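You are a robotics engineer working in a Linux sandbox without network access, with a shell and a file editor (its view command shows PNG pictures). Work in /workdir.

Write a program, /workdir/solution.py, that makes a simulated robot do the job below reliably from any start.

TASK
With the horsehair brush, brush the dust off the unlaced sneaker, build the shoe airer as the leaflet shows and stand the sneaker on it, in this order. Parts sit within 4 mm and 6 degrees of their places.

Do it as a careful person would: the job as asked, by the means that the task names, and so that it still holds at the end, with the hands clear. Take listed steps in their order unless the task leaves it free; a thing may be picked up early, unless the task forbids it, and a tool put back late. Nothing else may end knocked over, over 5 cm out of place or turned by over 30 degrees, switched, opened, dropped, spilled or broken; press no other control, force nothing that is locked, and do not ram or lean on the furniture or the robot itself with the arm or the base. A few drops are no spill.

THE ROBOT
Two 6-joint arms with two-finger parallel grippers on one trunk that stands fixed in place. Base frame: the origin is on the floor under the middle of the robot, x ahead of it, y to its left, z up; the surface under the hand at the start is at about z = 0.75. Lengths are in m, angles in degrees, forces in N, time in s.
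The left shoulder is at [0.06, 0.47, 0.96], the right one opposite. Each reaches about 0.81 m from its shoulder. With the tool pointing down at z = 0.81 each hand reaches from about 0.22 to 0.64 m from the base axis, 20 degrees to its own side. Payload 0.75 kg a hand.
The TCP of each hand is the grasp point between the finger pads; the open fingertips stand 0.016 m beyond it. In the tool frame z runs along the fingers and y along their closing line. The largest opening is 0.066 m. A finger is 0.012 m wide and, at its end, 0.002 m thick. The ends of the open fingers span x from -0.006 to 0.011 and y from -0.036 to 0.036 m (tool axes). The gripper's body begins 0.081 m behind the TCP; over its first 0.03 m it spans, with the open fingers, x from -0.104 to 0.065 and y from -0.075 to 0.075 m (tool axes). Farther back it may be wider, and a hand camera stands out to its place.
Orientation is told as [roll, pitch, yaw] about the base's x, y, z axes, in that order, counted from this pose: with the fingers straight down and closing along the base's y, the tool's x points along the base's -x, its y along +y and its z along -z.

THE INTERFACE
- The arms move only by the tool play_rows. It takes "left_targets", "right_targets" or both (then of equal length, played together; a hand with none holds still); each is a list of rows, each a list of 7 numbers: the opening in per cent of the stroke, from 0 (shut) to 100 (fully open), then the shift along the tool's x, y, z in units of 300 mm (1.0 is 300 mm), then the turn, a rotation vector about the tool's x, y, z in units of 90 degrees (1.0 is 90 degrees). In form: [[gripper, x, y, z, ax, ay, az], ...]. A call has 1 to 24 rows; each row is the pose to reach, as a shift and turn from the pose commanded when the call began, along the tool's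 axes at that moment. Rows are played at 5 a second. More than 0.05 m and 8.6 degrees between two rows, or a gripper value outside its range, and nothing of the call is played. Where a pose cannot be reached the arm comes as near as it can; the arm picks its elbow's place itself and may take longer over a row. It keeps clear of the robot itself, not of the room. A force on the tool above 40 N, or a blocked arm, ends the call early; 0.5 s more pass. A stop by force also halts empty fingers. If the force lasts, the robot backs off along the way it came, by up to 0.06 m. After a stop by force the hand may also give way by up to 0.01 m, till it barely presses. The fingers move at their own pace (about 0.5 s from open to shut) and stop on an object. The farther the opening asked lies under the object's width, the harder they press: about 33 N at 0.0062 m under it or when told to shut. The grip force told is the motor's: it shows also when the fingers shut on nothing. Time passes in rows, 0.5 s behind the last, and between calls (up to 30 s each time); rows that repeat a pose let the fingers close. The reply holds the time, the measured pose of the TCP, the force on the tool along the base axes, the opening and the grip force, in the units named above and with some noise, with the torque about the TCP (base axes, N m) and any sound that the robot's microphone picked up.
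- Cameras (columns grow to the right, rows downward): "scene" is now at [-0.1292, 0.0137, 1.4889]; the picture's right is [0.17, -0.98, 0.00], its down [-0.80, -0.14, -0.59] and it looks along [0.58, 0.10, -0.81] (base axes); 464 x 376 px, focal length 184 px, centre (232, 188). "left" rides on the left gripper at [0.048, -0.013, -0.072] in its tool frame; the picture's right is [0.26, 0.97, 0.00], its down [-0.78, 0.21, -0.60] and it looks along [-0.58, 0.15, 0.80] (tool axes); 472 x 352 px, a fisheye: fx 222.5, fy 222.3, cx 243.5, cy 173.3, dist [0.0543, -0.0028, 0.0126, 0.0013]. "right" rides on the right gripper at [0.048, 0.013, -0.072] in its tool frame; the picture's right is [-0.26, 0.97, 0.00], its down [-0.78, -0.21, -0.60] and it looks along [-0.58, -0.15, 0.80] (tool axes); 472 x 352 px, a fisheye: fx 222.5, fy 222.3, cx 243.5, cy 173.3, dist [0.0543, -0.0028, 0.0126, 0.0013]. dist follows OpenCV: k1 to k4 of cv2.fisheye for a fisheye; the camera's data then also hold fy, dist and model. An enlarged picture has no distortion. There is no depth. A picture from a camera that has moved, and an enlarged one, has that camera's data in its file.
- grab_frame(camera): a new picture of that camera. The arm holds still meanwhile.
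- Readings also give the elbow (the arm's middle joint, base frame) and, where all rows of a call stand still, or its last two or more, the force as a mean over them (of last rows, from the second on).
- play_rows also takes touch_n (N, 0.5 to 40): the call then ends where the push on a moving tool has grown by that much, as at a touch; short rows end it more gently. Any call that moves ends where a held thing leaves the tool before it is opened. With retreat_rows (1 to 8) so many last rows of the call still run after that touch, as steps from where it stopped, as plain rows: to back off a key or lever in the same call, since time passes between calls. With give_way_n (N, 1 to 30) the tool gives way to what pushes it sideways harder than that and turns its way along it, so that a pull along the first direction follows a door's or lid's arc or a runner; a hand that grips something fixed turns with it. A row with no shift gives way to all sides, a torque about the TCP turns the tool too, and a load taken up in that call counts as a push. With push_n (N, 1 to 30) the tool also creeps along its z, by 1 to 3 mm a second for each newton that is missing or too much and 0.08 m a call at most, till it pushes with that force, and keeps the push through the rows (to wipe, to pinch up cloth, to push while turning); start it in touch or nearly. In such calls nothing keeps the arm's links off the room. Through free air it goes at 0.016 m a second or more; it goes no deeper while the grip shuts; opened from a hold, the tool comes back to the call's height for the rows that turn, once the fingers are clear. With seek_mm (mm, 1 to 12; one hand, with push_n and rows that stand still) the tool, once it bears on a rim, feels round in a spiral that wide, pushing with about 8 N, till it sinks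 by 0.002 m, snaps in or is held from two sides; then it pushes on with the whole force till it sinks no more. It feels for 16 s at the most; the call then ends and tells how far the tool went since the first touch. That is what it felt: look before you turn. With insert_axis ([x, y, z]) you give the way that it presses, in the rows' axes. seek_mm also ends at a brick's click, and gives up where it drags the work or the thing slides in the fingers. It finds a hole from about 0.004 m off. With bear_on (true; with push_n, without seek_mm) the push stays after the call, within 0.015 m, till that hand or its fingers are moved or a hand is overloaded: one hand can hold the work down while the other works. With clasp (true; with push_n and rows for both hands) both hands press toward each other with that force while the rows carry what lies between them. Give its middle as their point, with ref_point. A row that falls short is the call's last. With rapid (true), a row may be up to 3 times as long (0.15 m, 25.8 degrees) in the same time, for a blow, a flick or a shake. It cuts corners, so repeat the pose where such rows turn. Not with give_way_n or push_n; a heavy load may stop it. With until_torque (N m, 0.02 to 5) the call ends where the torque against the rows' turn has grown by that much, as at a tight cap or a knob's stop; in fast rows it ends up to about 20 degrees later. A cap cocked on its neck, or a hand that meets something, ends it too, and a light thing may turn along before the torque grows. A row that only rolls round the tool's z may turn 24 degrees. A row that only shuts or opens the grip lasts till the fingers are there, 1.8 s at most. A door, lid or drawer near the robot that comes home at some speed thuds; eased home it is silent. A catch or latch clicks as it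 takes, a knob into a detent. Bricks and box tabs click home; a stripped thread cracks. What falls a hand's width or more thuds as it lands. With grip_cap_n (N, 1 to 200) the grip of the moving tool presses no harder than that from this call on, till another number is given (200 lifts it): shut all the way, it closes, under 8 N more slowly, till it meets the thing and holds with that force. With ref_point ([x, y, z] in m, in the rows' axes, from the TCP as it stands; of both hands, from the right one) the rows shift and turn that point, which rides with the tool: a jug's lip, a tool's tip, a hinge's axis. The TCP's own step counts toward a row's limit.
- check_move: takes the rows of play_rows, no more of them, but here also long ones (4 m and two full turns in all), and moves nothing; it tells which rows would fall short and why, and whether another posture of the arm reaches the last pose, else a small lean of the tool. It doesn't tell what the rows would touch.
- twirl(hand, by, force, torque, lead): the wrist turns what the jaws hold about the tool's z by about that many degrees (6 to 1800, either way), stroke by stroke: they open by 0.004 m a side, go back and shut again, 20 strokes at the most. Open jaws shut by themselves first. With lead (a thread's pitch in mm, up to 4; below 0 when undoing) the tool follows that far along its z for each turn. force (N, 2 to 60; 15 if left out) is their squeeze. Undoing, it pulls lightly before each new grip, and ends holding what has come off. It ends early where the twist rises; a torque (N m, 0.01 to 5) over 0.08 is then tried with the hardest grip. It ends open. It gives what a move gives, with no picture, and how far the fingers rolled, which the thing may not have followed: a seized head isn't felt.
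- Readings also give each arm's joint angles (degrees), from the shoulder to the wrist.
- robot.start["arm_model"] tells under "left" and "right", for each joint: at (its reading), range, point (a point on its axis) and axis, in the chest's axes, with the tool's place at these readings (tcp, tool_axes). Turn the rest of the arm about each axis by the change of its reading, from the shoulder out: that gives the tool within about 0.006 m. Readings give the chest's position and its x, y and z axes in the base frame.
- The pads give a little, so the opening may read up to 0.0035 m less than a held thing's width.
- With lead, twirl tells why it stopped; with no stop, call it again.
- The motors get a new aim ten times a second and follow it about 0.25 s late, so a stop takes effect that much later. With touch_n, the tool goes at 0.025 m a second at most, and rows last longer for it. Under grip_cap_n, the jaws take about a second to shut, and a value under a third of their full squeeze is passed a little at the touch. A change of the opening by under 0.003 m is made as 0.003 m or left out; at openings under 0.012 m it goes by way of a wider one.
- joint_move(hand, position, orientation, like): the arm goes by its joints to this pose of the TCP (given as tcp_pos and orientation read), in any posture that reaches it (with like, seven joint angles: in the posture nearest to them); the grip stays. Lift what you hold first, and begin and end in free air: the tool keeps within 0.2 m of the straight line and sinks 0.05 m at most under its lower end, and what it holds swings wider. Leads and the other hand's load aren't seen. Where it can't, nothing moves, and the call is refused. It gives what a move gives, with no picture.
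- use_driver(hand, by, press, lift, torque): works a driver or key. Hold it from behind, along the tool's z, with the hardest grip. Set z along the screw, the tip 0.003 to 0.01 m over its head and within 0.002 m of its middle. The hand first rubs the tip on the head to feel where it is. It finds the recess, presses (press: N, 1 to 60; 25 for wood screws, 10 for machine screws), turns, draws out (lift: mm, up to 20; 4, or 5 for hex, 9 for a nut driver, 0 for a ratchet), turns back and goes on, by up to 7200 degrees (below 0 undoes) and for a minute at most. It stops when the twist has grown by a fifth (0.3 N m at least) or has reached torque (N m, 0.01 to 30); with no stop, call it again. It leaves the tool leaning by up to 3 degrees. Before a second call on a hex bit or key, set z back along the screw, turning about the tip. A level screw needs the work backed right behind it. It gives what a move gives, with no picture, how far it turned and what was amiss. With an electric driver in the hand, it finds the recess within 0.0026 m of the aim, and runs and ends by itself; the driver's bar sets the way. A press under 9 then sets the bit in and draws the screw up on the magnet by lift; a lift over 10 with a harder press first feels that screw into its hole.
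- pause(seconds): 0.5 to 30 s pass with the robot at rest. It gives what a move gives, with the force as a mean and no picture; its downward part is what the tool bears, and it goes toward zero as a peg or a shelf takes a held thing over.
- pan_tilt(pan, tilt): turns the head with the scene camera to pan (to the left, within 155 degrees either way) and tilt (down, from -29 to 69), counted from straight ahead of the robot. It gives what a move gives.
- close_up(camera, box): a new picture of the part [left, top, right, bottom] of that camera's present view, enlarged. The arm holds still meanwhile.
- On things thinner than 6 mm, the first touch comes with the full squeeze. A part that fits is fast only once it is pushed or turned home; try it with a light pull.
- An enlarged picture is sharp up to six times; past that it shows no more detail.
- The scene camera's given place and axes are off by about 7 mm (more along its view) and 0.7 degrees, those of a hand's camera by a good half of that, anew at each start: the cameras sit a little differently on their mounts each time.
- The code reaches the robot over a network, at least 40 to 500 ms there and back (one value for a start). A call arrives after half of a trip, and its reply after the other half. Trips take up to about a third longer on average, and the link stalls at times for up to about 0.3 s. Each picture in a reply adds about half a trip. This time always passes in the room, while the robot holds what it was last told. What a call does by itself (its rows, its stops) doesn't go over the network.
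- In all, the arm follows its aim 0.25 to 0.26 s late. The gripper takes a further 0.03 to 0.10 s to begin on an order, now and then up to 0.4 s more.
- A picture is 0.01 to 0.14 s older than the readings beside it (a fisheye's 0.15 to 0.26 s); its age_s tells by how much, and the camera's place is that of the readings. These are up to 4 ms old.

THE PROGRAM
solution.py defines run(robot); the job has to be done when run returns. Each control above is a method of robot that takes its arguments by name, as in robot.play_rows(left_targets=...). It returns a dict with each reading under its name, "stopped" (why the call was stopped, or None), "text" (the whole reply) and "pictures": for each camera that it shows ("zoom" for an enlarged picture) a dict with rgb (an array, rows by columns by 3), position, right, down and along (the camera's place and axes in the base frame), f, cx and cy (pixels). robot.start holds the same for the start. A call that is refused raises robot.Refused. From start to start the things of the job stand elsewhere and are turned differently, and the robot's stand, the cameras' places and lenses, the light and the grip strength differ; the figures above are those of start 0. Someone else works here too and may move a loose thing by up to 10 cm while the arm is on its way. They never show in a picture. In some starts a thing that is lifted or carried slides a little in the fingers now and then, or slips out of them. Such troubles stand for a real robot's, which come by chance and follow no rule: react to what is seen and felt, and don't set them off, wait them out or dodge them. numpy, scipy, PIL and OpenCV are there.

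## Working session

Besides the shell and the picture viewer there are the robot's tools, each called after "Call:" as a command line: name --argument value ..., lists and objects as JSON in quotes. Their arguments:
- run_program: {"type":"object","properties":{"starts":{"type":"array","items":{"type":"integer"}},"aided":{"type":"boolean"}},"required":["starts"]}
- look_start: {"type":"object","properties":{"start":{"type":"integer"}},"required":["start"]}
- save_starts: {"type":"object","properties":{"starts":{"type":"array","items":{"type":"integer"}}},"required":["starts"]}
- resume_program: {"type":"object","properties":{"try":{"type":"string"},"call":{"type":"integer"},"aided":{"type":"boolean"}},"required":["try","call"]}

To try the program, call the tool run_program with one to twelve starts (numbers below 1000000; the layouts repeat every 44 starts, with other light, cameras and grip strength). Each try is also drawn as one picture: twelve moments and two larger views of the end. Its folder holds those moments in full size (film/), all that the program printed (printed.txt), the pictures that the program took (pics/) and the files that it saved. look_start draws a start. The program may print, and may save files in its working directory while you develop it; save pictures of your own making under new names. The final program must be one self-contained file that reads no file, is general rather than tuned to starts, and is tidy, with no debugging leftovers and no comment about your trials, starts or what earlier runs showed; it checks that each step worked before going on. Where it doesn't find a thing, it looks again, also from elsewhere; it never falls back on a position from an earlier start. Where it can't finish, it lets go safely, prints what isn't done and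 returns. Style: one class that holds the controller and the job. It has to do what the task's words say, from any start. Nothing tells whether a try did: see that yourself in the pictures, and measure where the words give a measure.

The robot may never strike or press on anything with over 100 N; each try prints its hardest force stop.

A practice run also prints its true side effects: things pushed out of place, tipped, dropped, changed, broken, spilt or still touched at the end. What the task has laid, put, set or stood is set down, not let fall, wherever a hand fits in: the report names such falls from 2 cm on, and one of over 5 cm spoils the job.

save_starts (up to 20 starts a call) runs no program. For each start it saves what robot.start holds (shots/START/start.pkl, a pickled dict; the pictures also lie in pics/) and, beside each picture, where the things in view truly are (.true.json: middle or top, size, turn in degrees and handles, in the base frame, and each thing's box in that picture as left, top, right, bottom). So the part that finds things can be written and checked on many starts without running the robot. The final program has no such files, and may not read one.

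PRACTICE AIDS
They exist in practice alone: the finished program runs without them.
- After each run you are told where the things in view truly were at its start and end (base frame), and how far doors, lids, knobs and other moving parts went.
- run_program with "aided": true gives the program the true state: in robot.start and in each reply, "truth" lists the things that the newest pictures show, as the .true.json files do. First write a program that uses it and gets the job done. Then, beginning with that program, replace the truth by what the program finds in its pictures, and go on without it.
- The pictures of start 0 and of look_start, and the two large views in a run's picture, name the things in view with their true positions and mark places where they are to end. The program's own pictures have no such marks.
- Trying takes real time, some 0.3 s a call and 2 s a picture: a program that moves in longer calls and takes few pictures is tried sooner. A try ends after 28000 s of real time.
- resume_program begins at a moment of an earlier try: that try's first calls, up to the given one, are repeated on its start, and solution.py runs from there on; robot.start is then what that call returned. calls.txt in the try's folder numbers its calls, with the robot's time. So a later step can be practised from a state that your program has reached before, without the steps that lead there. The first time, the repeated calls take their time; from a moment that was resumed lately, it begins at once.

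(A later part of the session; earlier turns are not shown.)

```bash
cd /workdir; for r in runs/02[6-9]* runs/030*; do grep -H "RELEASED sneaker" $r/dev.txt | tail -1 | cut -c1-200; done; echo; for r in runs/029* runs/030*; do echo $r; grep -A12 "PUT sneaker left (0 -34" $r/dev.txt | cut -c1-200 | tail -9; done
```

```text
runs/027_start136/dev.txt:#312 RELEASED sneaker off [-1.6  1.8  0.   0.   0.   0.1] misplaced [1.7 2.1 0. ] TRUE(186 215 814 y90 t0) err(3.0 0.8 -1.5) t=927
runs/027_start138/dev.txt:#313 RELEASED sneaker off [-0.5 -4.9  0.   0.   0.  -0.4] misplaced [0.9 5.8 0. ] TRUE(193 217 814 y89 t0) err(1.9 0.5 -1.5) t=908
runs/027_start147/dev.txt:#178 RELEASED sneaker off [ 2.6 -1.3  0.   0.   0.   0.4] misplaced [3.  2.2 0. ] TRUE(218 219 814 y-75 t0) err(3.6 -2.4 -1.5) t=515
runs/028_start133/dev.txt:#743 RELEASED sneaker off [ 4.5  3.   0.  -0.  -0.  -0.7] misplaced [5.1 4.5 0. ] TRUE(3 -27 894 y-91 t8) err(0.3 -1.1 -2.8) t=2057
runs/028_start179/dev.txt:#416 RELEASED sneaker off [-0.7 11.4  0.  -0.  -0.   4.1] misplaced [ 4.7 20.8  0. ] TRUE(219 133 814 y-82 t0) err(1.3 0.5 -1.3) t=1186
runs/028_start187/dev.txt:#249 RELEASED sneaker off [-0.1  1.4  0.  -0.  -0.  -0.9] misplaced [0.9 3.5 0. ] TRUE(200 89 814 y-90 t0) err(1.6 -0.7 -1.4) t=552
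runs/028_start193/dev.txt:#403 RELEASED sneaker off [2.  2.6 0.  0.  0.  0.9] misplaced [2.8 4.6 0. ] TRUE(221 220 814 y-74 t0) err(4.9 -2.6 -1.5) t=1093
runs/029_start223/dev.txt:#969 RELEASED sneaker off [ 3.7  2.2  0.   0.   0.  -0.3] misplaced [4.  2.9 0. ] TRUE(2 -25 894 y-90 t8) err(0.5 -2.3 -2.9) t=2540
runs/029_start229/dev.txt:#470 RELEASED sneaker off [ 0.8  0.8  0.   0.   0.  -0.9] misplaced [1.7 2.9 0. ] TRUE(190 221 814 y-91 t0) err(0.8 0.1 -1.5) t=1386
runs/029_start231/dev.txt:#763 RELEASED sneaker off [ 2.9  4.9  0.  -0.  -0.  -0.5] misplaced [3.3 6.  0. ] TRUE(5 -27 894 y-91 t8) err(0.1 0.5 -3.0) t=2024
runs/030_start100/dev.txt:#618 RELEASED sneaker off [-1.3  3.7  0.   0.   0.  -0.5] misplaced [1.7 4.8 0. ] TRUE(193 222 814 y-90 t0) err(0.8 0.9 -1.5) t=1313
runs/030_start107/dev.txt:#924 RELEASED sneaker off [ 4.1  4.2  0.   0.  -0.   0.2] misplaced [4.3 4.7 0. ] TRUE(4 -27 894 y-90 t8) err(0.8 -0.6 -2.8) t=2039
runs/030_start61/dev.txt:#933 RELEASED sneaker off [ 4.5  5.1  0.  -0.  -0.   0.3] misplaced [4.7 5.8 0. ] TRUE(5 -28 894 y-90 t8) err(0.5 -0.0 -2.8) t=1993
runs/030_start97/dev.txt:#933 RELEASED sneaker off [4.4 1.9 0.  0.  0.  0.1] misplaced [4.5 2.3 0. ] TRUE(1 -26 894 y-90 t8) err(1.8 -1.9 -2.8) t=1834

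runs/029_start223
#961  m sneaker OK 224/342 105/107 s0.62 (310 -53 875.5 y-90.4) TRUE(2 -27 938 y-90 t5) err(-1.2 -1.9 -0.3) tool[ 1.9 -0.2  1.7  0.1  0.   0. ] [-0.8  0.1 -1.4  1.6  4.5  0.2] foot[-0.2 -0.   0.   0. 
#961   off place [ 7.5 -0.7 46.  -1.1  3.8  0.1] F [0 0 1]
#963  m sneaker OK 219/350 230/266 s0.62 (314 -57 844.1 y-90.3) TRUE(5 -27 906 y-90 t8) err(-0.7 -1.9 -0.2) tool[ 0.6  0.1  0.4 -0.   0.  -0. ] [-0.1  0.1 -0.5  0.2 -0.1  0. ] foot[-0.1  0.1  0.   0. 
#963   off place [ 7.2  3.7 14.3 -0.3  0.1  0.2] F [ 5 -7 -2]
#965  m sneaker OK 226/352 355/400 s0.63 (313 -56 832.5 y-90.3) TRUE(3 -25 894 y-90 t8) err(-1.0 -1.6 0.2) tool[0.1 0.1 0.3 0.  0.  0. ] [-0.1  0.  -0.5  0.1  0.3 -0. ] foot[ 0.5 -0.1  0.   0.   0.   
#965   off place [ 4.   2.2  3.1  0.5 -0.4  0.1] F [ 2 -2 13]
#969  m sneaker OK 249/413 s0.57 (313 -56 829.4 y-90.7) TRUE(2 -25 894 y-90 t8) err(0.5 -2.3 -2.9)  sneaker[ 2.2 -3.7  0.5  0.  -0.  -0.3] 0.4s
#969 RELEASED sneaker off [ 3.7  2.2  0.   0.   0.  -0.3] misplaced [4.  2.9 0. ] TRUE(2 -25 894 y-90 t8) err(0.5 -2.3 -2.9) t=2540
#969 CHECKPOINT end
runs/029_start229
runs/029_start231
#755  m sneaker BAD 108/294 135/171 s0.27 (315 121 900.1 y-95.6) TRUE(2 -27 933 y-91 t7) err(-5.0 3.4 22.0) tool[0. 0. 0. 0. 0. 0.] [0. 0. 0. 0. 0. 0.] foot[0. 0. 0. 0. 0. 0.] 0.5s
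#755  m sneaker BAD 35/270 139/206 s0.10 (314 194 831.5 y-86.3) TRUE(2 -27 933 y-91 t7) err(3.7 15.9 -47.8) tool[0. 0. 0. 0. 0. 0.] [0. 0. 0. 0. 0. 0.] foot[0. 0. 0. 0. 0. 0.] 0.5s
#755  m sneaker BAD 46/217 139/208 s0.24 (310 116 934.5 y-103.0) TRUE(2 -27 933 y-91 t7) err(-10.0 15.6 43.1) tool[0. 0. 0. 0. 0. 0.] [0. 0. 0. 0. 0. 0.] foot[0. 0. 0. 0. 0. 0.] 0.6s
#755  m sneaker OK 182/330 135/168 s0.41 (315 138 871.0 y-91.9) TRUE(2 -27 933 y-91 t7) err(-0.6 -0.3 -0.2) tool[ 0.9 -0.5  0.9  0.1  0.1  0. ] [ 0.1  0.1 -1.   1.4  0.6  0.7] foot[-0.5 -0.2  0.   0. 
#755   off place [ 8.4  0.8 41.3 -0.4  1.  -1.2] F [-1  0  1]
#757  m sneaker BAD 184/341 335/350 s0.42 (313 135 843.2 y-90.6) TRUE(1 -28 905 y-90 t8) err(-1.4 -0.1 -0.1) tool[0. 0. 0. 0. 0. 0.] [0. 0. 0. 0. 0. 0.] foot[0. 0. 0. 0. 0. 0.] 0.3s
#757  m sneaker BAD 186/341 335/350 s0.43 (313 135 843.2 y-90.6) TRUE(1 -28 905 y-90 t8) err(-1.4 -0.1 -0.1) tool[0. 0. 0. 0. 0. 0.] [0. 0. 0. 0. 0. 0.] foot[0. 0. 0. 0. 0. 0.] 0.6s
#757  m sneaker BAD 83/298 334/348 s0.14 (312 160 819.4 y-87.8) TRUE(1 -28 905 y-90 t8) err(1.5 3.4 -24.2) tool[0. 0. 0. 0. 0. 0.] [0. 0. 0. 0. 0. 0.] foot[0. 0. 0. 0. 0. 0.] 0.5s
#757  m sneaker BAD 57/242 336/359 s0.19 (311 120 873.8 y-94.9) TRUE(1 -28 905 y-90 t8) err(-5.6 4.7 23.5) tool[0. 0. 0. 0. 0. 0.] [0. 0. 0. 0. 0. 0.] foot[0. 0. 0. 0. 0. 0.] 0.6s
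runs/029_start237
runs/030_start100
runs/030_start107
#916  m sneaker BAD 83/287 39/58 s0.13 (412 -11 908.6 y-94.7) TRUE(-1 -27 944 y-92 t9) err(-5.7 4.5 18.8) tool[0. 0. 0. 0. 0. 0.] [0. 0. 0. 0. 0. 0.] foot[0. 0. 0. 0. 0. 0.] 0.5s
#916  m sneaker BAD 34/291 30/53 s0.08 (410 59 839.1 y-85.7) TRUE(-1 -27 944 y-92 t9) err(2.7 13.8 -50.5) tool[0. 0. 0. 0. 0. 0.] [0. 0. 0. 0. 0. 0.] foot[0. 0. 0. 0. 0. 0.] 0.5s
#916  m sneaker BAD 31/270 29/45 s0.12 (407 -15 942.5 y-102.2) TRUE(-1 -27 944 y-92 t9) err(-10.7 17.3 39.0) tool[0. 0. 0. 0. 0. 0.] [0. 0. 0. 0. 0. 0.] foot[0. 0. 0. 0. 0. 0.] 0.5s
#916  m sneaker OK 206/349 34/42 s0.49 (411 3 883.6 y-91.8) TRUE(-1 -27 944 y-92 t9) err(-1.7 -0.5 1.1) tool[ 1.9 -0.2  2.  -0.   0.  -0. ] [-1.   0.1 -1.6  2.2 -0.5  1.2] foot[-0.2 -0.1  0.   0.   0.
#916   off place [12.8 -4.7 53.5 -1.2 -1.5 -2. ] F [0 0 0]
#918  m sneaker BAD 200/341 111/155 s0.48 (418 6 842.9 y-89.4) TRUE(5 -26 905 y-90 t7) err(-1.7 -0.8 -0.3) tool[0. 0. 0. 0. 0. 0.] [0. 0. 0. 0. 0. 0.] foot[0. 0. 0. 0. 0. 0.] 0.4s
#918  m sneaker BAD 199/342 111/155 s0.46 (418 6 842.9 y-89.4) TRUE(5 -26 905 y-90 t7) err(-1.7 -0.8 -0.3) tool[0. 0. 0. 0. 0. 0.] [0. 0. 0. 0. 0. 0.] foot[0. 0. 0. 0. 0. 0.] 0.5s
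#918  m sneaker BAD 110/346 111/156 s0.19 (417 29 819.3 y-86.4) TRUE(5 -26 905 y-90 t7) err(1.7 1.9 -24.3) tool[0. 0. 0. 0. 0. 0.] [0. 0. 0. 0. 0. 0.] foot[0. 0. 0. 0. 0. 0.] 0.5s
#918  m sneaker BAD 90/319 113/167 s0.15 (416 -9 873.0 y-94.1) TRUE(5 -26 905 y-90 t7) err(-6.7 4.8 22.9) tool[0. 0. 0. 0. 0. 0.] [0. 0. 0. 0. 0. 0.] foot[0. 0. 0. 0. 0. 0.] 0.5s
runs/030_start61
#925  m sneaker BAD 191/340 45/48 s0.42 (406 36 903.1 y-94.8) TRUE(0 -27 938 y-92 t8) err(-6.1 2.4 19.9) tool[0. 0. 0. 0. 0. 0.] [0. 0. 0. 0. 0. 0.] foot[0. 0. 0. 0. 0. 0.] 0.5s
#925  m sneaker BAD 40/274 48/77 s0.12 (404 110 834.7 y-85.9) TRUE(0 -27 938 y-92 t8) err(1.9 15.2 -49.5) tool[0. 0. 0. 0. 0. 0.] [0. 0. 0. 0. 0. 0.] foot[0. 0. 0. 0. 0. 0.] 0.5s
#925  m sneaker BAD 27/278 53/146 s0.11 (402 31 937.5 y-102.0) TRUE(0 -27 938 y-92 t8) err(-11.0 14.3 41.0) tool[0. 0. 0. 0. 0. 0.] [0. 0. 0. 0. 0. 0.] foot[0. 0. 0. 0. 0. 0.] 0.5s
#925  m sneaker OK 198/349 45/48 s0.45 (406 52 876.8 y-91.7) TRUE(0 -27 938 y-92 t8) err(-2.1 -1.3 0.6) tool[ 1.6  0.   1.4  0.  -0.  -0. ] [-0.9  0.2 -2.2  1.5 -0.1  1. ] foot[-0.2 -0.2  0.   0.   0.
#925   off place [11.1 -3.2 46.9 -0.7  0.1 -1.5] F [ 2 -1  0]
#927  m sneaker BAD 205/359 121/170 s0.43 (412 53 846.9 y-90.3) TRUE(4 -26 908 y-90 t8) err(-1.5 -1.3 0.6) tool[0. 0. 0. 0. 0. 0.] [0. 0. 0. 0. 0. 0.] foot[0. 0. 0. 0. 0. 0.] 0.4s
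#927  m sneaker BAD 206/359 121/170 s0.43 (412 53 846.9 y-90.3) TRUE(4 -26 908 y-90 t8) err(-1.5 -1.3 0.6) tool[0. 0. 0. 0. 0. 0.] [0. 0. 0. 0. 0. 0.] foot[0. 0. 0. 0. 0. 0.] 0.5s
#927  m sneaker BAD 84/306 121/169 s0.16 (411 77 823.0 y-87.4) TRUE(4 -26 908 y-90 t8) err(1.7 1.9 -23.6) tool[0. 0. 0. 0. 0. 0.] [0. 0. 0. 0. 0. 0.] foot[0. 0. 0. 0. 0. 0.] 0.5s
#927  m sneaker BAD 206/359 121/170 s0.45 (410 38 877.5 y-94.8) TRUE(4 -26 908 y-90 t8) err(-6.1 3.8 24.2) tool[0. 0. 0. 0. 0. 0.] [0. 0. 0. 0. 0. 0.] foot[0. 0. 0. 0. 0. 0.] 0.5s
runs/030_start97
#925  m sneaker BAD 68/301 111/140 s0.10 (310 -13 907.4 y-93.0) TRUE(-2 -28 942 y-92 t9) err(-3.7 4.2 19.7) tool[0. 0. 0. 0. 0. 0.] [0. 0. 0. 0. 0. 0.] foot[0. 0. 0. 0. 0. 0.] 0.5s
#925  m sneaker BAD 37/256 115/166 s0.09 (305 59 837.4 y-85.4) TRUE(-2 -28 942 y-92 t9) err(2.6 15.8 -50.4) tool[0. 0. 0. 0. 0. 0.] [0. 0. 0. 0. 0. 0.] foot[0. 0. 0. 0. 0. 0.] 0.5s
#925  m sneaker BAD 26/211 121/188 s0.11 (307 -18 942.0 y-99.9) TRUE(-2 -28 942 y-92 t9) err(-8.5 16.6 40.6) tool[0. 0. 0. 0. 0. 0.] [0. 0. 0. 0. 0. 0.] foot[0. 0. 0. 0. 0. 0.] 0.5s
#925  m sneaker OK 206/349 110/125 s0.51 (311 2 879.0 y-90.6) TRUE(-2 -28 942 y-92 t9) err(0.9 -1.2 -1.3) tool[ 2.2 -0.6  1.9  0.  -0.  -0. ] [-1.7  0.1 -1.4  0.6  0.5  1.3] foot[-0.3 -0.2  0.   0.   
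#925   off place [12.7 -3.  48.8 -1.  -0.2 -1.2] F [ 1 -2  0]
#927  m sneaker BAD 205/353 222/252 s0.49 (314 2 844.0 y-89.5) TRUE(-1 -27 907 y-91 t8) err(2.4 -1.2 -1.3) tool[0. 0. 0. 0. 0. 0.] [0. 0. 0. 0. 0. 0.] foot[0. 0. 0. 0. 0. 0.] 0.4s
#927  m sneaker BAD 207/353 222/252 s0.50 (314 2 844.0 y-89.5) TRUE(-1 -27 907 y-91 t8) err(2.4 -1.2 -1.3) tool[0. 0. 0. 0. 0. 0.] [0. 0. 0. 0. 0. 0.] foot[0. 0. 0. 0. 0. 0.] 0.6s
#927  m sneaker BAD 114/332 221/252 s0.17 (312 27 819.8 y-87.0) TRUE(-1 -27 907 y-91 t8) err(4.9 2.4 -25.8) tool[0. 0. 0. 0. 0. 0.] [0. 0. 0. 0. 0. 0.] foot[0. 0. 0. 0. 0. 0.] 0.6s
#927  m sneaker BAD 75/298 222/252 s0.11 (313 -13 875.1 y-93.6) TRUE(-1 -27 907 y-91 t8) err(-1.8 3.7 22.7) tool[0. 0. 0. 0. 0. 0.] [0. 0. 0. 0. 0. 0.] foot[0. 0. 0. 0. 0. 0.] 0.5s
```

View /workdir/start0/pics/000_scene.png

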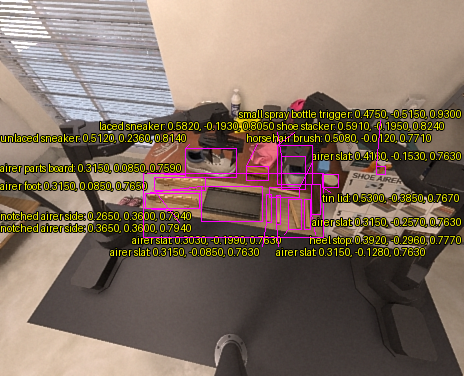

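```bash
cd /workdir; grep -n -B6 -A6 STOP runs/030_start107/dev.txt | cut -c1-220; grep -h STOP runs/02[5-9]*/dev.txt runs/030*/dev.txt | cut -c1-200; grep -h TROUBLE runs/029*/dev.txt runs/030*/dev.txt | cut -c1-200
```

```text
73-#107 PICK sneaker left cost 21.4 grasp [-65. -35.  79.  -9.  -9.  -8.] lean 21 t=184
74-#109  m sneaker OK 182/296 s0.62 (713 212 750.0 y-78.1) TRUE(297 171 814 y-78 t0) err(1.2 0.3 -1.5) tool[-0.9  0.2 -1.5  0.1  0.   0.1] sneaker[ 0.2  0.3  0.   0.1 -0.   0.1] 0.1s
75-#111  m sneaker OK 178/285 s0.63 (713 212 750.0 y-78.1) TRUE(297 171 814 y-78 t0) err(1.1 0.2 -1.5) tool[-0.8  0.1 -1.1  0.1  0.   0.1] sneaker[-0.   0.1  0.   0.1 -0.1  0.1] 0.1s
76-#114  picked w=9.4
77-#115  m sneaker OK 155/207 s0.76 (730 221 780.6 y-76.5) TRUE(297 176 842 y-77 t15) err(1.5 1.1 -1.0) tool[ 0.1  0.3  0.5 -0.1  0.   0. ] [-0.9  0.  -0.3  3.8 -1.6 -2.4] 0.1s
78-#115 STATION 16 cost 4.4 (375 143 865.0 y112.3) 3s
79:#116 STOP stopped in row 4 (left hand): the force on the tool passed its limit at 40 N (the readings are from after the stop); the commanded pose is now the mea
80-#116 TROUBLE RuntimeError('the left hand was stopped') play<drive<travel<clean<clean<brush_sneaker t=205
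81-#116 CHECKPOINT t2
82-#116 RECOVER
83-#116 PUT sneaker left (220 220 -6.0 y-75.0)
84-#118  m sneaker OK 182/267 s0.64 (634 266 766.4 y-74.3) TRUE(218 223 830 y-75 t1) err(-0.3 0.9 -1.1) tool[-1.  -0.7 -1.   0.2 -0.1  0. ] [ 0.5 -0.2  1.4 -2.3  0.2  0.1] 0.2s
85-#118   off place [-2.7  0.7 16.4  1.5  0.8  0.5] F [16 -4 -5]
#116 STOP stopped in row 4 (left hand): the force on the tool passed its limit at 40 N (the readings are from after the stop); the commanded pose is now the mea
#312 STOP stopped in row 6 (left hand): the held thing left the tool; the commanded pose is now the measured one
#41 TROUBLE RuntimeError('the brush is not where it was') watch<pick<pick<carry<bring<brush_sneaker t=95
#364 TROUBLE RuntimeError('the brush has shifted in the fingers') watch_load<watch_load<rest_brush<rub<rub<clean<clean<brush_sneaker t=1089
#399 TROUBLE RuntimeError('the brush is not where it was') watch<pick<pick<carry<bring<brush_sneaker t=1150
#581 TROUBLE RuntimeError('the brush or the sneaker has turned in the fingers') clean<clean<brush_sneaker t=1716
#473 TROUBLE RuntimeError('the brush has shifted in the fingers') watch_load<watch_load<put<put<carry<bring<return_brush t=1392
#473 TROUBLE in recover RuntimeError('no free way for the right hand') travel<let_go<recover
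#473 TROUBLE in recover RuntimeError('no free way for the right hand') travel<let_go<recover
#473 TROUBLE in recover RuntimeError('no free way for the right hand') travel<let_go<recover
#473 TROUBLE in recover RuntimeError('no free way for the right hand') travel<let_go<recover
#473 TROUBLE in recover RuntimeError('no free way for the right hand') travel<let_go<recover
#473 TROUBLE in recover RuntimeError('no free way for the right hand') travel<let_go<recover
#473 TROUBLE in recover RuntimeError('no free way for the right hand') travel<let_go<recover
#473 TROUBLE in recover RuntimeError('no free way for the right hand') travel<let_go<recover
#473 TROUBLE in recover RuntimeError('no free way for the right hand') travel<let_go<recover
#473 TROUBLE in recover RuntimeError('no free way for the right hand') travel<let_go<recover
#473 TROUBLE in recover RuntimeError('no free way for the right hand') travel<let_go<recover
#46 TROUBLE RuntimeError('the brush has shifted in the fingers') watch_load<watch_load<put<put<carry<bring<brush_sneaker t=104
#73 TROUBLE RuntimeError('the fingers met something beside the brush') pick<pick<carry<bring<brush_sneaker t=155
#94 TROUBLE RuntimeError('the fingers met something beside the brush') pick<pick<carry<bring<brush_sneaker t=183
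#167 TROUBLE RuntimeError('the brush was not found') find<find<refresh<bring<brush_sneaker t=369
#207 TROUBLE RuntimeError('the brush was not found') find<find<refresh<bring<brush_sneaker t=456
#39 TROUBLE RuntimeError('the brush is not where it was') watch<pick<pick<carry<bring<brush_sneaker t=74
#464 TROUBLE RuntimeError('the sneaker has shifted in the fingers') watch_load<watch_load<hues<hues<clean<clean<brush_sneaker t=1008
#657 TROUBLE RuntimeError('the side is not where it was') watch<pick<pick<carry<bring<install<build_airer t=1379
#673 TROUBLE RuntimeError('the side is not where it was') watch<pick<pick<carry<bring<install<build_airer t=1394
#689 TROUBLE RuntimeError('the side is not where it was') watch<pick<pick<carry<bring<install<build_airer t=1408
#69 TROUBLE RuntimeError('the sneaker is not where it was') watch<pick<pick<carry<bring<brush_sneaker t=133
#116 TROUBLE RuntimeError('the left hand was stopped') play<drive<travel<clean<clean<brush_sneaker t=205
#443 TROUBLE RuntimeError('the brush or the sneaker has turned in the fingers') clean<clean<brush_sneaker t=1082
#824 TROUBLE RuntimeError('the slat has shifted in the fingers') watch_load<watch_load<put<put<carry<bring<install<build_airer t=1818
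#256 TROUBLE RuntimeError('the brush or the sneaker has turned in the fingers') clean<clean<brush_sneaker t=592
#312 TROUBLE RuntimeError('the left hand was stopped') play<drive<travel<clean<clean<brush_sneaker t=670
#571 TROUBLE RuntimeError('the brush or the sneaker has turned in the fingers') clean<clean<brush_sneaker t=1236
```

```bash
cd /workdir; grep -l "brush was not found" runs/*/dev.txt; sed -n '/^#3[5-9] /,/^#9[6-9] /p' runs/029_start237/dev.txt | cut -c1-190 | head -70; ls runs/029_start237 | grep -v '^m0' | head -30
```

```text
runs/014_start4/dev.txt
runs/029_start237/dev.txt
#35 CHECKPOINT brush_sneaker
#36  m brush OK 112/136 s0.80 (574 -14 750.0 y-86.3) TRUE(172 -102 771 y-86 t0) err(0.1 0.8 -0.2)  brush[ 0.1  0.1  0.   0.   0.  -0.2] 0.2s
#36 PICK brush left cost 16.5 grasp [-32.   0.  38.   0. -40.   0.] lean 22 t=86
#38  m brush OK 31/31 s1.00 (574 -14 750.0 y-86.3) TRUE(172 -102 771 y-86 t0) err(0.2 1.1 -0.2) tool[-0.2  1.  -1.3  0.1 -0.  -0.1] brush[ 0.1  0.3  0.   0.  -0.  -0. ] 0.1s
#40  m brush OK 51/76 s0.60 (575 -15 750.1 y-85.9) TRUE(172 -102 771 y-86 t0) err(0.6 0.2 -0.1) tool[-0.6  0.2 -0.8  0.1 -0.   0. ] brush[ 0.4 -0.9  0.1 -0.   0.   0.4] 0.2s
#43  picked w=43.7
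#43 PUT brush left (0 -60 4.0 y-90.0)
#46  m brush BAD 66/206 680/804 s0.25 (403 28 797.8 y-89.7) TRUE(-5 -61 814 y-90 t22) err(5.9 2.5 4.6) tool[0. 0. 0. 0. 0. 0.] [0. 0. 0. 0. 0. 0.] foot[0. 0. 0. 0. 0. 0.] 0.5s
#46  m brush BAD 99/208 673/800 s0.31 (403 28 797.8 y-89.7) TRUE(-5 -61 814 y-90 t22) err(5.9 2.5 4.6) tool[0. 0. 0. 0. 0. 0.] [0. 0. 0. 0. 0. 0.] foot[0. 0. 0. 0. 0. 0.] 0.9s
#46  m brush BAD 37/192 685/817 s0.17 (403 43 789.1 y-89.6) TRUE(-5 -61 814 y-90 t22) err(5.9 9.7 -5.4) tool[0. 0. 0. 0. 0. 0.] [0. 0. 0. 0. 0. 0.] foot[0. 0. 0. 0. 0. 0.] 0.9s
#46  m brush BAD 29/197 675/803 s0.12 (403 18 810.8 y-89.7) TRUE(-5 -61 814 y-90 t22) err(5.9 -0.9 16.4) tool[0. 0. 0. 0. 0. 0.] [0. 0. 0. 0. 0. 0.] foot[0. 0. 0. 0. 0. 0.] 0.9s
#46  m brush BAD 35/170 680/867 s0.29 (403 59 785.8 y-89.6) TRUE(-5 -61 814 y-90 t22) err(5.8 19.9 -12.3) tool[0. 0. 0. 0. 0. 0.] [0. 0. 0. 0. 0. 0.] foot[0. 0. 0. 0. 0. 0.] 1.3s
#46  m brush BAD 34/211 675/810 s0.22 (403 13 826.7 y-89.8) TRUE(-5 -61 814 y-90 t22) err(5.9 -0.0 28.7) tool[0. 0. 0. 0. 0. 0.] [0. 0. 0. 0. 0. 0.] foot[0. 0. 0. 0. 0. 0.] 0.8s
#46  m brush BAD 66/206 680/804 s0.25 (403 28 797.8 y-89.7) TRUE(-5 -61 814 y-90 t22) err(5.9 2.5 4.6) tool[0. 0. 0. 0. 0. 0.] [0. 0. 0. 0. 0. 0.] foot[0. 0. 0. 0. 0. 0.] 0.4s
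#46 TROUBLE RuntimeError('the brush has shifted in the fingers') watch_load<watch_load<put<put<carry<bring<brush_sneaker t=104
#46 CHECKPOINT t1
#46 RECOVER
#46 PUT brush left (172 -102 -5.9 y-86.1)
#49  m brush BAD 57/172 s0.33 (587 -15 808.6 y-85.8) TRUE(173 -103 823 y-86 t0) err(3.9 0.7 4.9) tool[0. 0. 0. 0. 0. 0.] [0. 0. 0. 0. 0. 0.] 0.3s
#49  m brush BAD 84/181 s0.29 (587 -15 808.6 y-85.8) TRUE(173 -103 823 y-86 t0) err(3.9 0.7 4.9) tool[0. 0. 0. 0. 0. 0.] [0. 0. 0. 0. 0. 0.] 0.5s
#49  m brush BAD 39/117 s0.17 (589 -1 800.4 y-78.1) TRUE(173 -103 823 y-86 t0) err(7.1 8.1 -4.4) tool[0. 0. 0. 0. 0. 0.] [0. 0. 0. 0. 0. 0.] 0.6s
#49  m brush BAD 71/175 s0.22 (583 -26 820.8 y-93.5) TRUE(173 -103 823 y-86 t0) err(-0.2 -2.9 15.9) tool[0. 0. 0. 0. 0. 0.] [0. 0. 0. 0. 0. 0.] 0.6s
#49  m brush BAD 35/151 s0.16 (589 16 797.2 y-68.5) TRUE(173 -103 823 y-86 t0) err(8.9 18.4 -10.9) tool[0. 0. 0. 0. 0. 0.] [0. 0. 0. 0. 0. 0.] 0.5s
#49  m brush BAD 49/187 s0.18 (577 -31 835.6 y-103.3) TRUE(173 -103 823 y-86 t0) err(-4.9 -2.3 27.3) tool[0. 0. 0. 0. 0. 0.] [0. 0. 0. 0. 0. 0.] 0.5s
#49  m brush BAD 57/172 s0.33 (587 -15 808.6 y-85.8) TRUE(173 -103 823 y-86 t0) err(3.9 0.7 4.9) tool[0. 0. 0. 0. 0. 0.] [0. 0. 0. 0. 0. 0.] 0.3s
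#55  m brush OK 111/136 s0.81 (574 -15 750.1 y-86.5) TRUE(172 -103 771 y-86 t0) err(-0.1 0.9 -0.1)  brush[-0.6 -0.3  0.  -0.   0.  -0.6] 0.2s
#55 RELEASED brush off [ 0.3 -0.7 -0.   0.   0.  -0.6] misplaced [0.5 1.2 0. ] TRUE(172 -103 771 y-86 t0) err(-0.1 0.9 -0.1) t=134
#56  m foot OK 879/967 s0.91 (402 87 756.0 y0.2)   foot[-0.  0.  0.  0.  0.  0.] 0.3s
#57  m side OK 141/174 s0.80 (351 362 756.0 y0.2) TRUE(-50 275 794 y-90 t0) err(-0.6 0.1 0.9)  side[-0. -0.  0.  0.  0.  0.] 0.2s
#58  m side OK 131/168 s0.78 (451 362 756.0 y0.2) TRUE(50 275 794 y-90 t0) err(-0.5 0.4 0.9)  side[-0.1 -0.1  0.   0.   0.   0. ] 0.4s
#59  m slat OK 73/73 s1.00 (403 -126 756.0 y0.3) TRUE(0 -213 763 y-90 t0) err(0.8 -0.1 0.4)  slat[0.1 0.  0.  0.  0.  0. ] 0.2s
#60  m slat OK 71/71 s1.00 (403 -212 756.0 y0.3) TRUE(0 -299 763 y-90 t0) err(1.2 -0.1 0.4)  slat[-0.   0.1  0.   0.   0.  -0. ] 0.2s
#61  m slat OK 71/73 s0.86 (403 -169 756.0 y0.1) TRUE(0 -256 763 y-90 t0) err(1.0 -0.1 0.4)  slat[ 0.1 -0.   0.   0.   0.  -0. ] 0.2s
#62  m slat OK 70/71 s0.99 (403 -255 756.0 y0.3) TRUE(0 -342 763 y-90 t0) err(1.3 -0.1 0.4)  slat[-0.3 -0.   0.   0.   0.  -0. ] 0.1s
#63  m slat OK 72/73 s0.93 (403 -83 756.0 y0.3) TRUE(0 -170 763 y-90 t0) err(0.7 0.0 0.4)  slat[ 0.  0.  0.  0.  0. -0.] 0.3s
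#64  m heel stop OK 84/90 s0.93 (404 -299 756.0 y0.1) TRUE(0 -385 777 y-90 t0) err(1.8 -0.5 -0.1)  heel stop[ 0.1 -0.1  0.   0.   0.   0. ] 0.1s
#65  m brush OK 116/136 s0.84 (574 -15 750.1 y-86.6) TRUE(172 -103 771 y-86 t0) err(0.1 0.9 -0.1)  brush[ 0.1  0.  -0.  -0.   0.  -0.1] 0.2s
#66  m sneaker OK 208/343 s0.50 (639 275 750.0 y90.1) TRUE(236 185 814 y89 t0) err(0.8 1.9 -1.5)  sneaker[-0.3 -0.5  0.   0.   0.   0.1] 0.2s
#67  m brush OK 109/136 s0.79 (574 -15 750.1 y-86.6) TRUE(172 -103 771 y-86 t0) err(0.0 0.9 -0.1)  brush[-0.  0.  0.  0. -0.  0.] 0.1s
#67 PICK brush left cost 18.5 grasp [ -39.    0.   32.   62.   -0. -169.] lean 22 t=134
#69  m brush OK 64/78 s0.76 (576 -15 750.1 y-86.5) TRUE(172 -103 771 y-86 t0) err(2.0 0.7 -0.1) tool[0.3 1.5 0.  0.5 0.1 0.2] brush[ 1.9 -0.2 -0.  -0.   0.1  0.1] 0.2s
#71  m brush OK 72/87 s0.80 (575 -15 750.1 y-86.6) TRUE(172 -103 771 y-86 t0) err(1.1 0.9 -0.1) tool[ 0.5  0.5 -0.1  0.   0.   0. ] brush[-0.8  0.2  0.   0.1 -0.  -0.2] 0.2s
#73 TROUBLE RuntimeError('the fingers met something beside the brush') pick<pick<carry<bring<brush_sneaker t=155
#73 CHECKPOINT t2
#73 RECOVER
#76  m foot OK 881/967 s0.90 (402 87 756.0 y0.2)   foot[-0. -0.  0.  0.  0. -0.] 0.3s
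#77  m side OK 137/174 s0.77 (351 362 756.0 y0.2) TRUE(-50 275 794 y-90 t0) err(-0.6 0.1 0.9)  side[-0. -0.  0.  0.  0.  0.] 0.2s
#78  m side OK 135/168 s0.78 (451 362 756.0 y0.2) TRUE(50 275 794 y-90 t0) err(-0.5 0.4 0.9)  side[ 0. -0.  0.  0.  0.  0.] 0.2s
#79  m slat OK 73/73 s1.00 (403 -126 756.0 y0.3) TRUE(0 -213 763 y-90 t0) err(0.8 -0.1 0.4)  slat[0.1 0.  0.  0.  0.  0. ] 0.2s
#80  m slat OK 71/71 s1.00 (403 -212 756.0 y0.3) TRUE(0 -299 763 y-90 t0) err(1.2 -0.1 0.4)  slat[ 0. -0.  0.  0.  0.  0.] 0.2s
#81  m slat OK 71/73 s0.86 (403 -169 756.0 y0.1) TRUE(0 -256 763 y-90 t0) err(1.0 -0.1 0.4)  slat[ 0.1  0.   0.   0.   0.  -0. ] 0.2s
#82  m slat OK 70/71 s0.99 (403 -255 756.0 y0.3) TRUE(0 -342 763 y-90 t0) err(1.4 -0.1 0.4)  slat[ 0.1 -0.   0.   0.   0.  -0. ] 0.2s
#83  m slat OK 72/73 s0.93 (403 -83 756.0 y0.3) TRUE(0 -170 763 y-90 t0) err(0.7 0.0 0.4)  slat[-0.1 -0.   0.   0.   0.  -0. ] 0.3s
#84  m heel stop OK 82/90 s0.91 (404 -298 756.0 y0.1) TRUE(0 -385 777 y-90 t0) err(1.8 -0.4 -0.1)  heel stop[0.1 0.1 0.  0.  0.  0. ] 0.1s
#85  m brush BAD 11/136 s0.09 (575 -15 750.1 y-86.6) TRUE(155 -108 770 y-102 t86) err(18.1 5.9 0.9)  brush[0. 0. 0. 0. 0. 0.] 0.2s
#85  m brush BAD 17/134 s0.16 (575 -15 750.1 y-86.6) TRUE(155 -108 770 y-102 t86) err(18.1 5.9 0.9)  brush[0. 0. 0. 0. 0. 0.] 0.5s
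#85 FIND brush
#86 FOUND (538 -18 750.0 y-101.6)TRUE(155 -108 770 y-102 t86) err(-18.9 3.5 0.8)
#87  m sneaker OK 202/343 s0.49 (639 276 750.0 y90.0) TRUE(236 185 814 y89 t0) err(0.8 2.1 -1.5)  sneaker[ 0.   0.1  0.   0.   0.  -0.1] 0.2s
#88  m brush OK 71/117 s0.48 (538 -17 750.0 y-101.4) TRUE(155 -108 770 y-102 t86) err(-18.8 3.6 0.8)  brush[0.1 0.1 0.  0.  0.  0.3] 0.2s
#88 PICK brush right cost 8.8 grasp [44.  0. 36.  0.  6.  0.] lean 16 t=162
#90  m brush OK 36/66 s0.55 (539 -15 750.0 y-101.7) TRUE(155 -108 770 y-102 t86) err(-18.4 5.9 0.8) tool[-1.4 -0.3  0.7  0.1  0.2  0. ] brush[ 0.4  2.3 -0.  -0.   0.  -0.3] 0.3s
#92  m brush OK 33/64 s0.53 (539 -15 750.0 y-101.9) TRUE(155 -108 770 y-102 t86) err(-17.8 6.3 0.8) tool[-0.  -0.9 -0.7  0.2  0.  -0.2] brush[ 0.6  0.4 -0.   0.   0.  -0.2] 0.2s
#94 TROUBLE RuntimeError('the fingers met something beside the brush') pick<pick<carry<bring<brush_sneaker t=183
#94 CHECKPOINT t3
#94 RECOVER
#97  m foot OK 880/967 s0.91 (402 87 756.0 y0.2)   foot[-0.  0.  0.  0.  0.  0.] 0.3s
calls.txt
cp_brush_sneaker.pkl
cp_end.pkl
cp_prepare.pkl
cp_t1.pkl
cp_t2.pkl
cp_t3.pkl
cp_t4.pkl
cp_t5.pkl
dev.txt
film
film.png
hv.pkl
log.pkl
mv.pkl
pics
printed.txt
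solution.py
```

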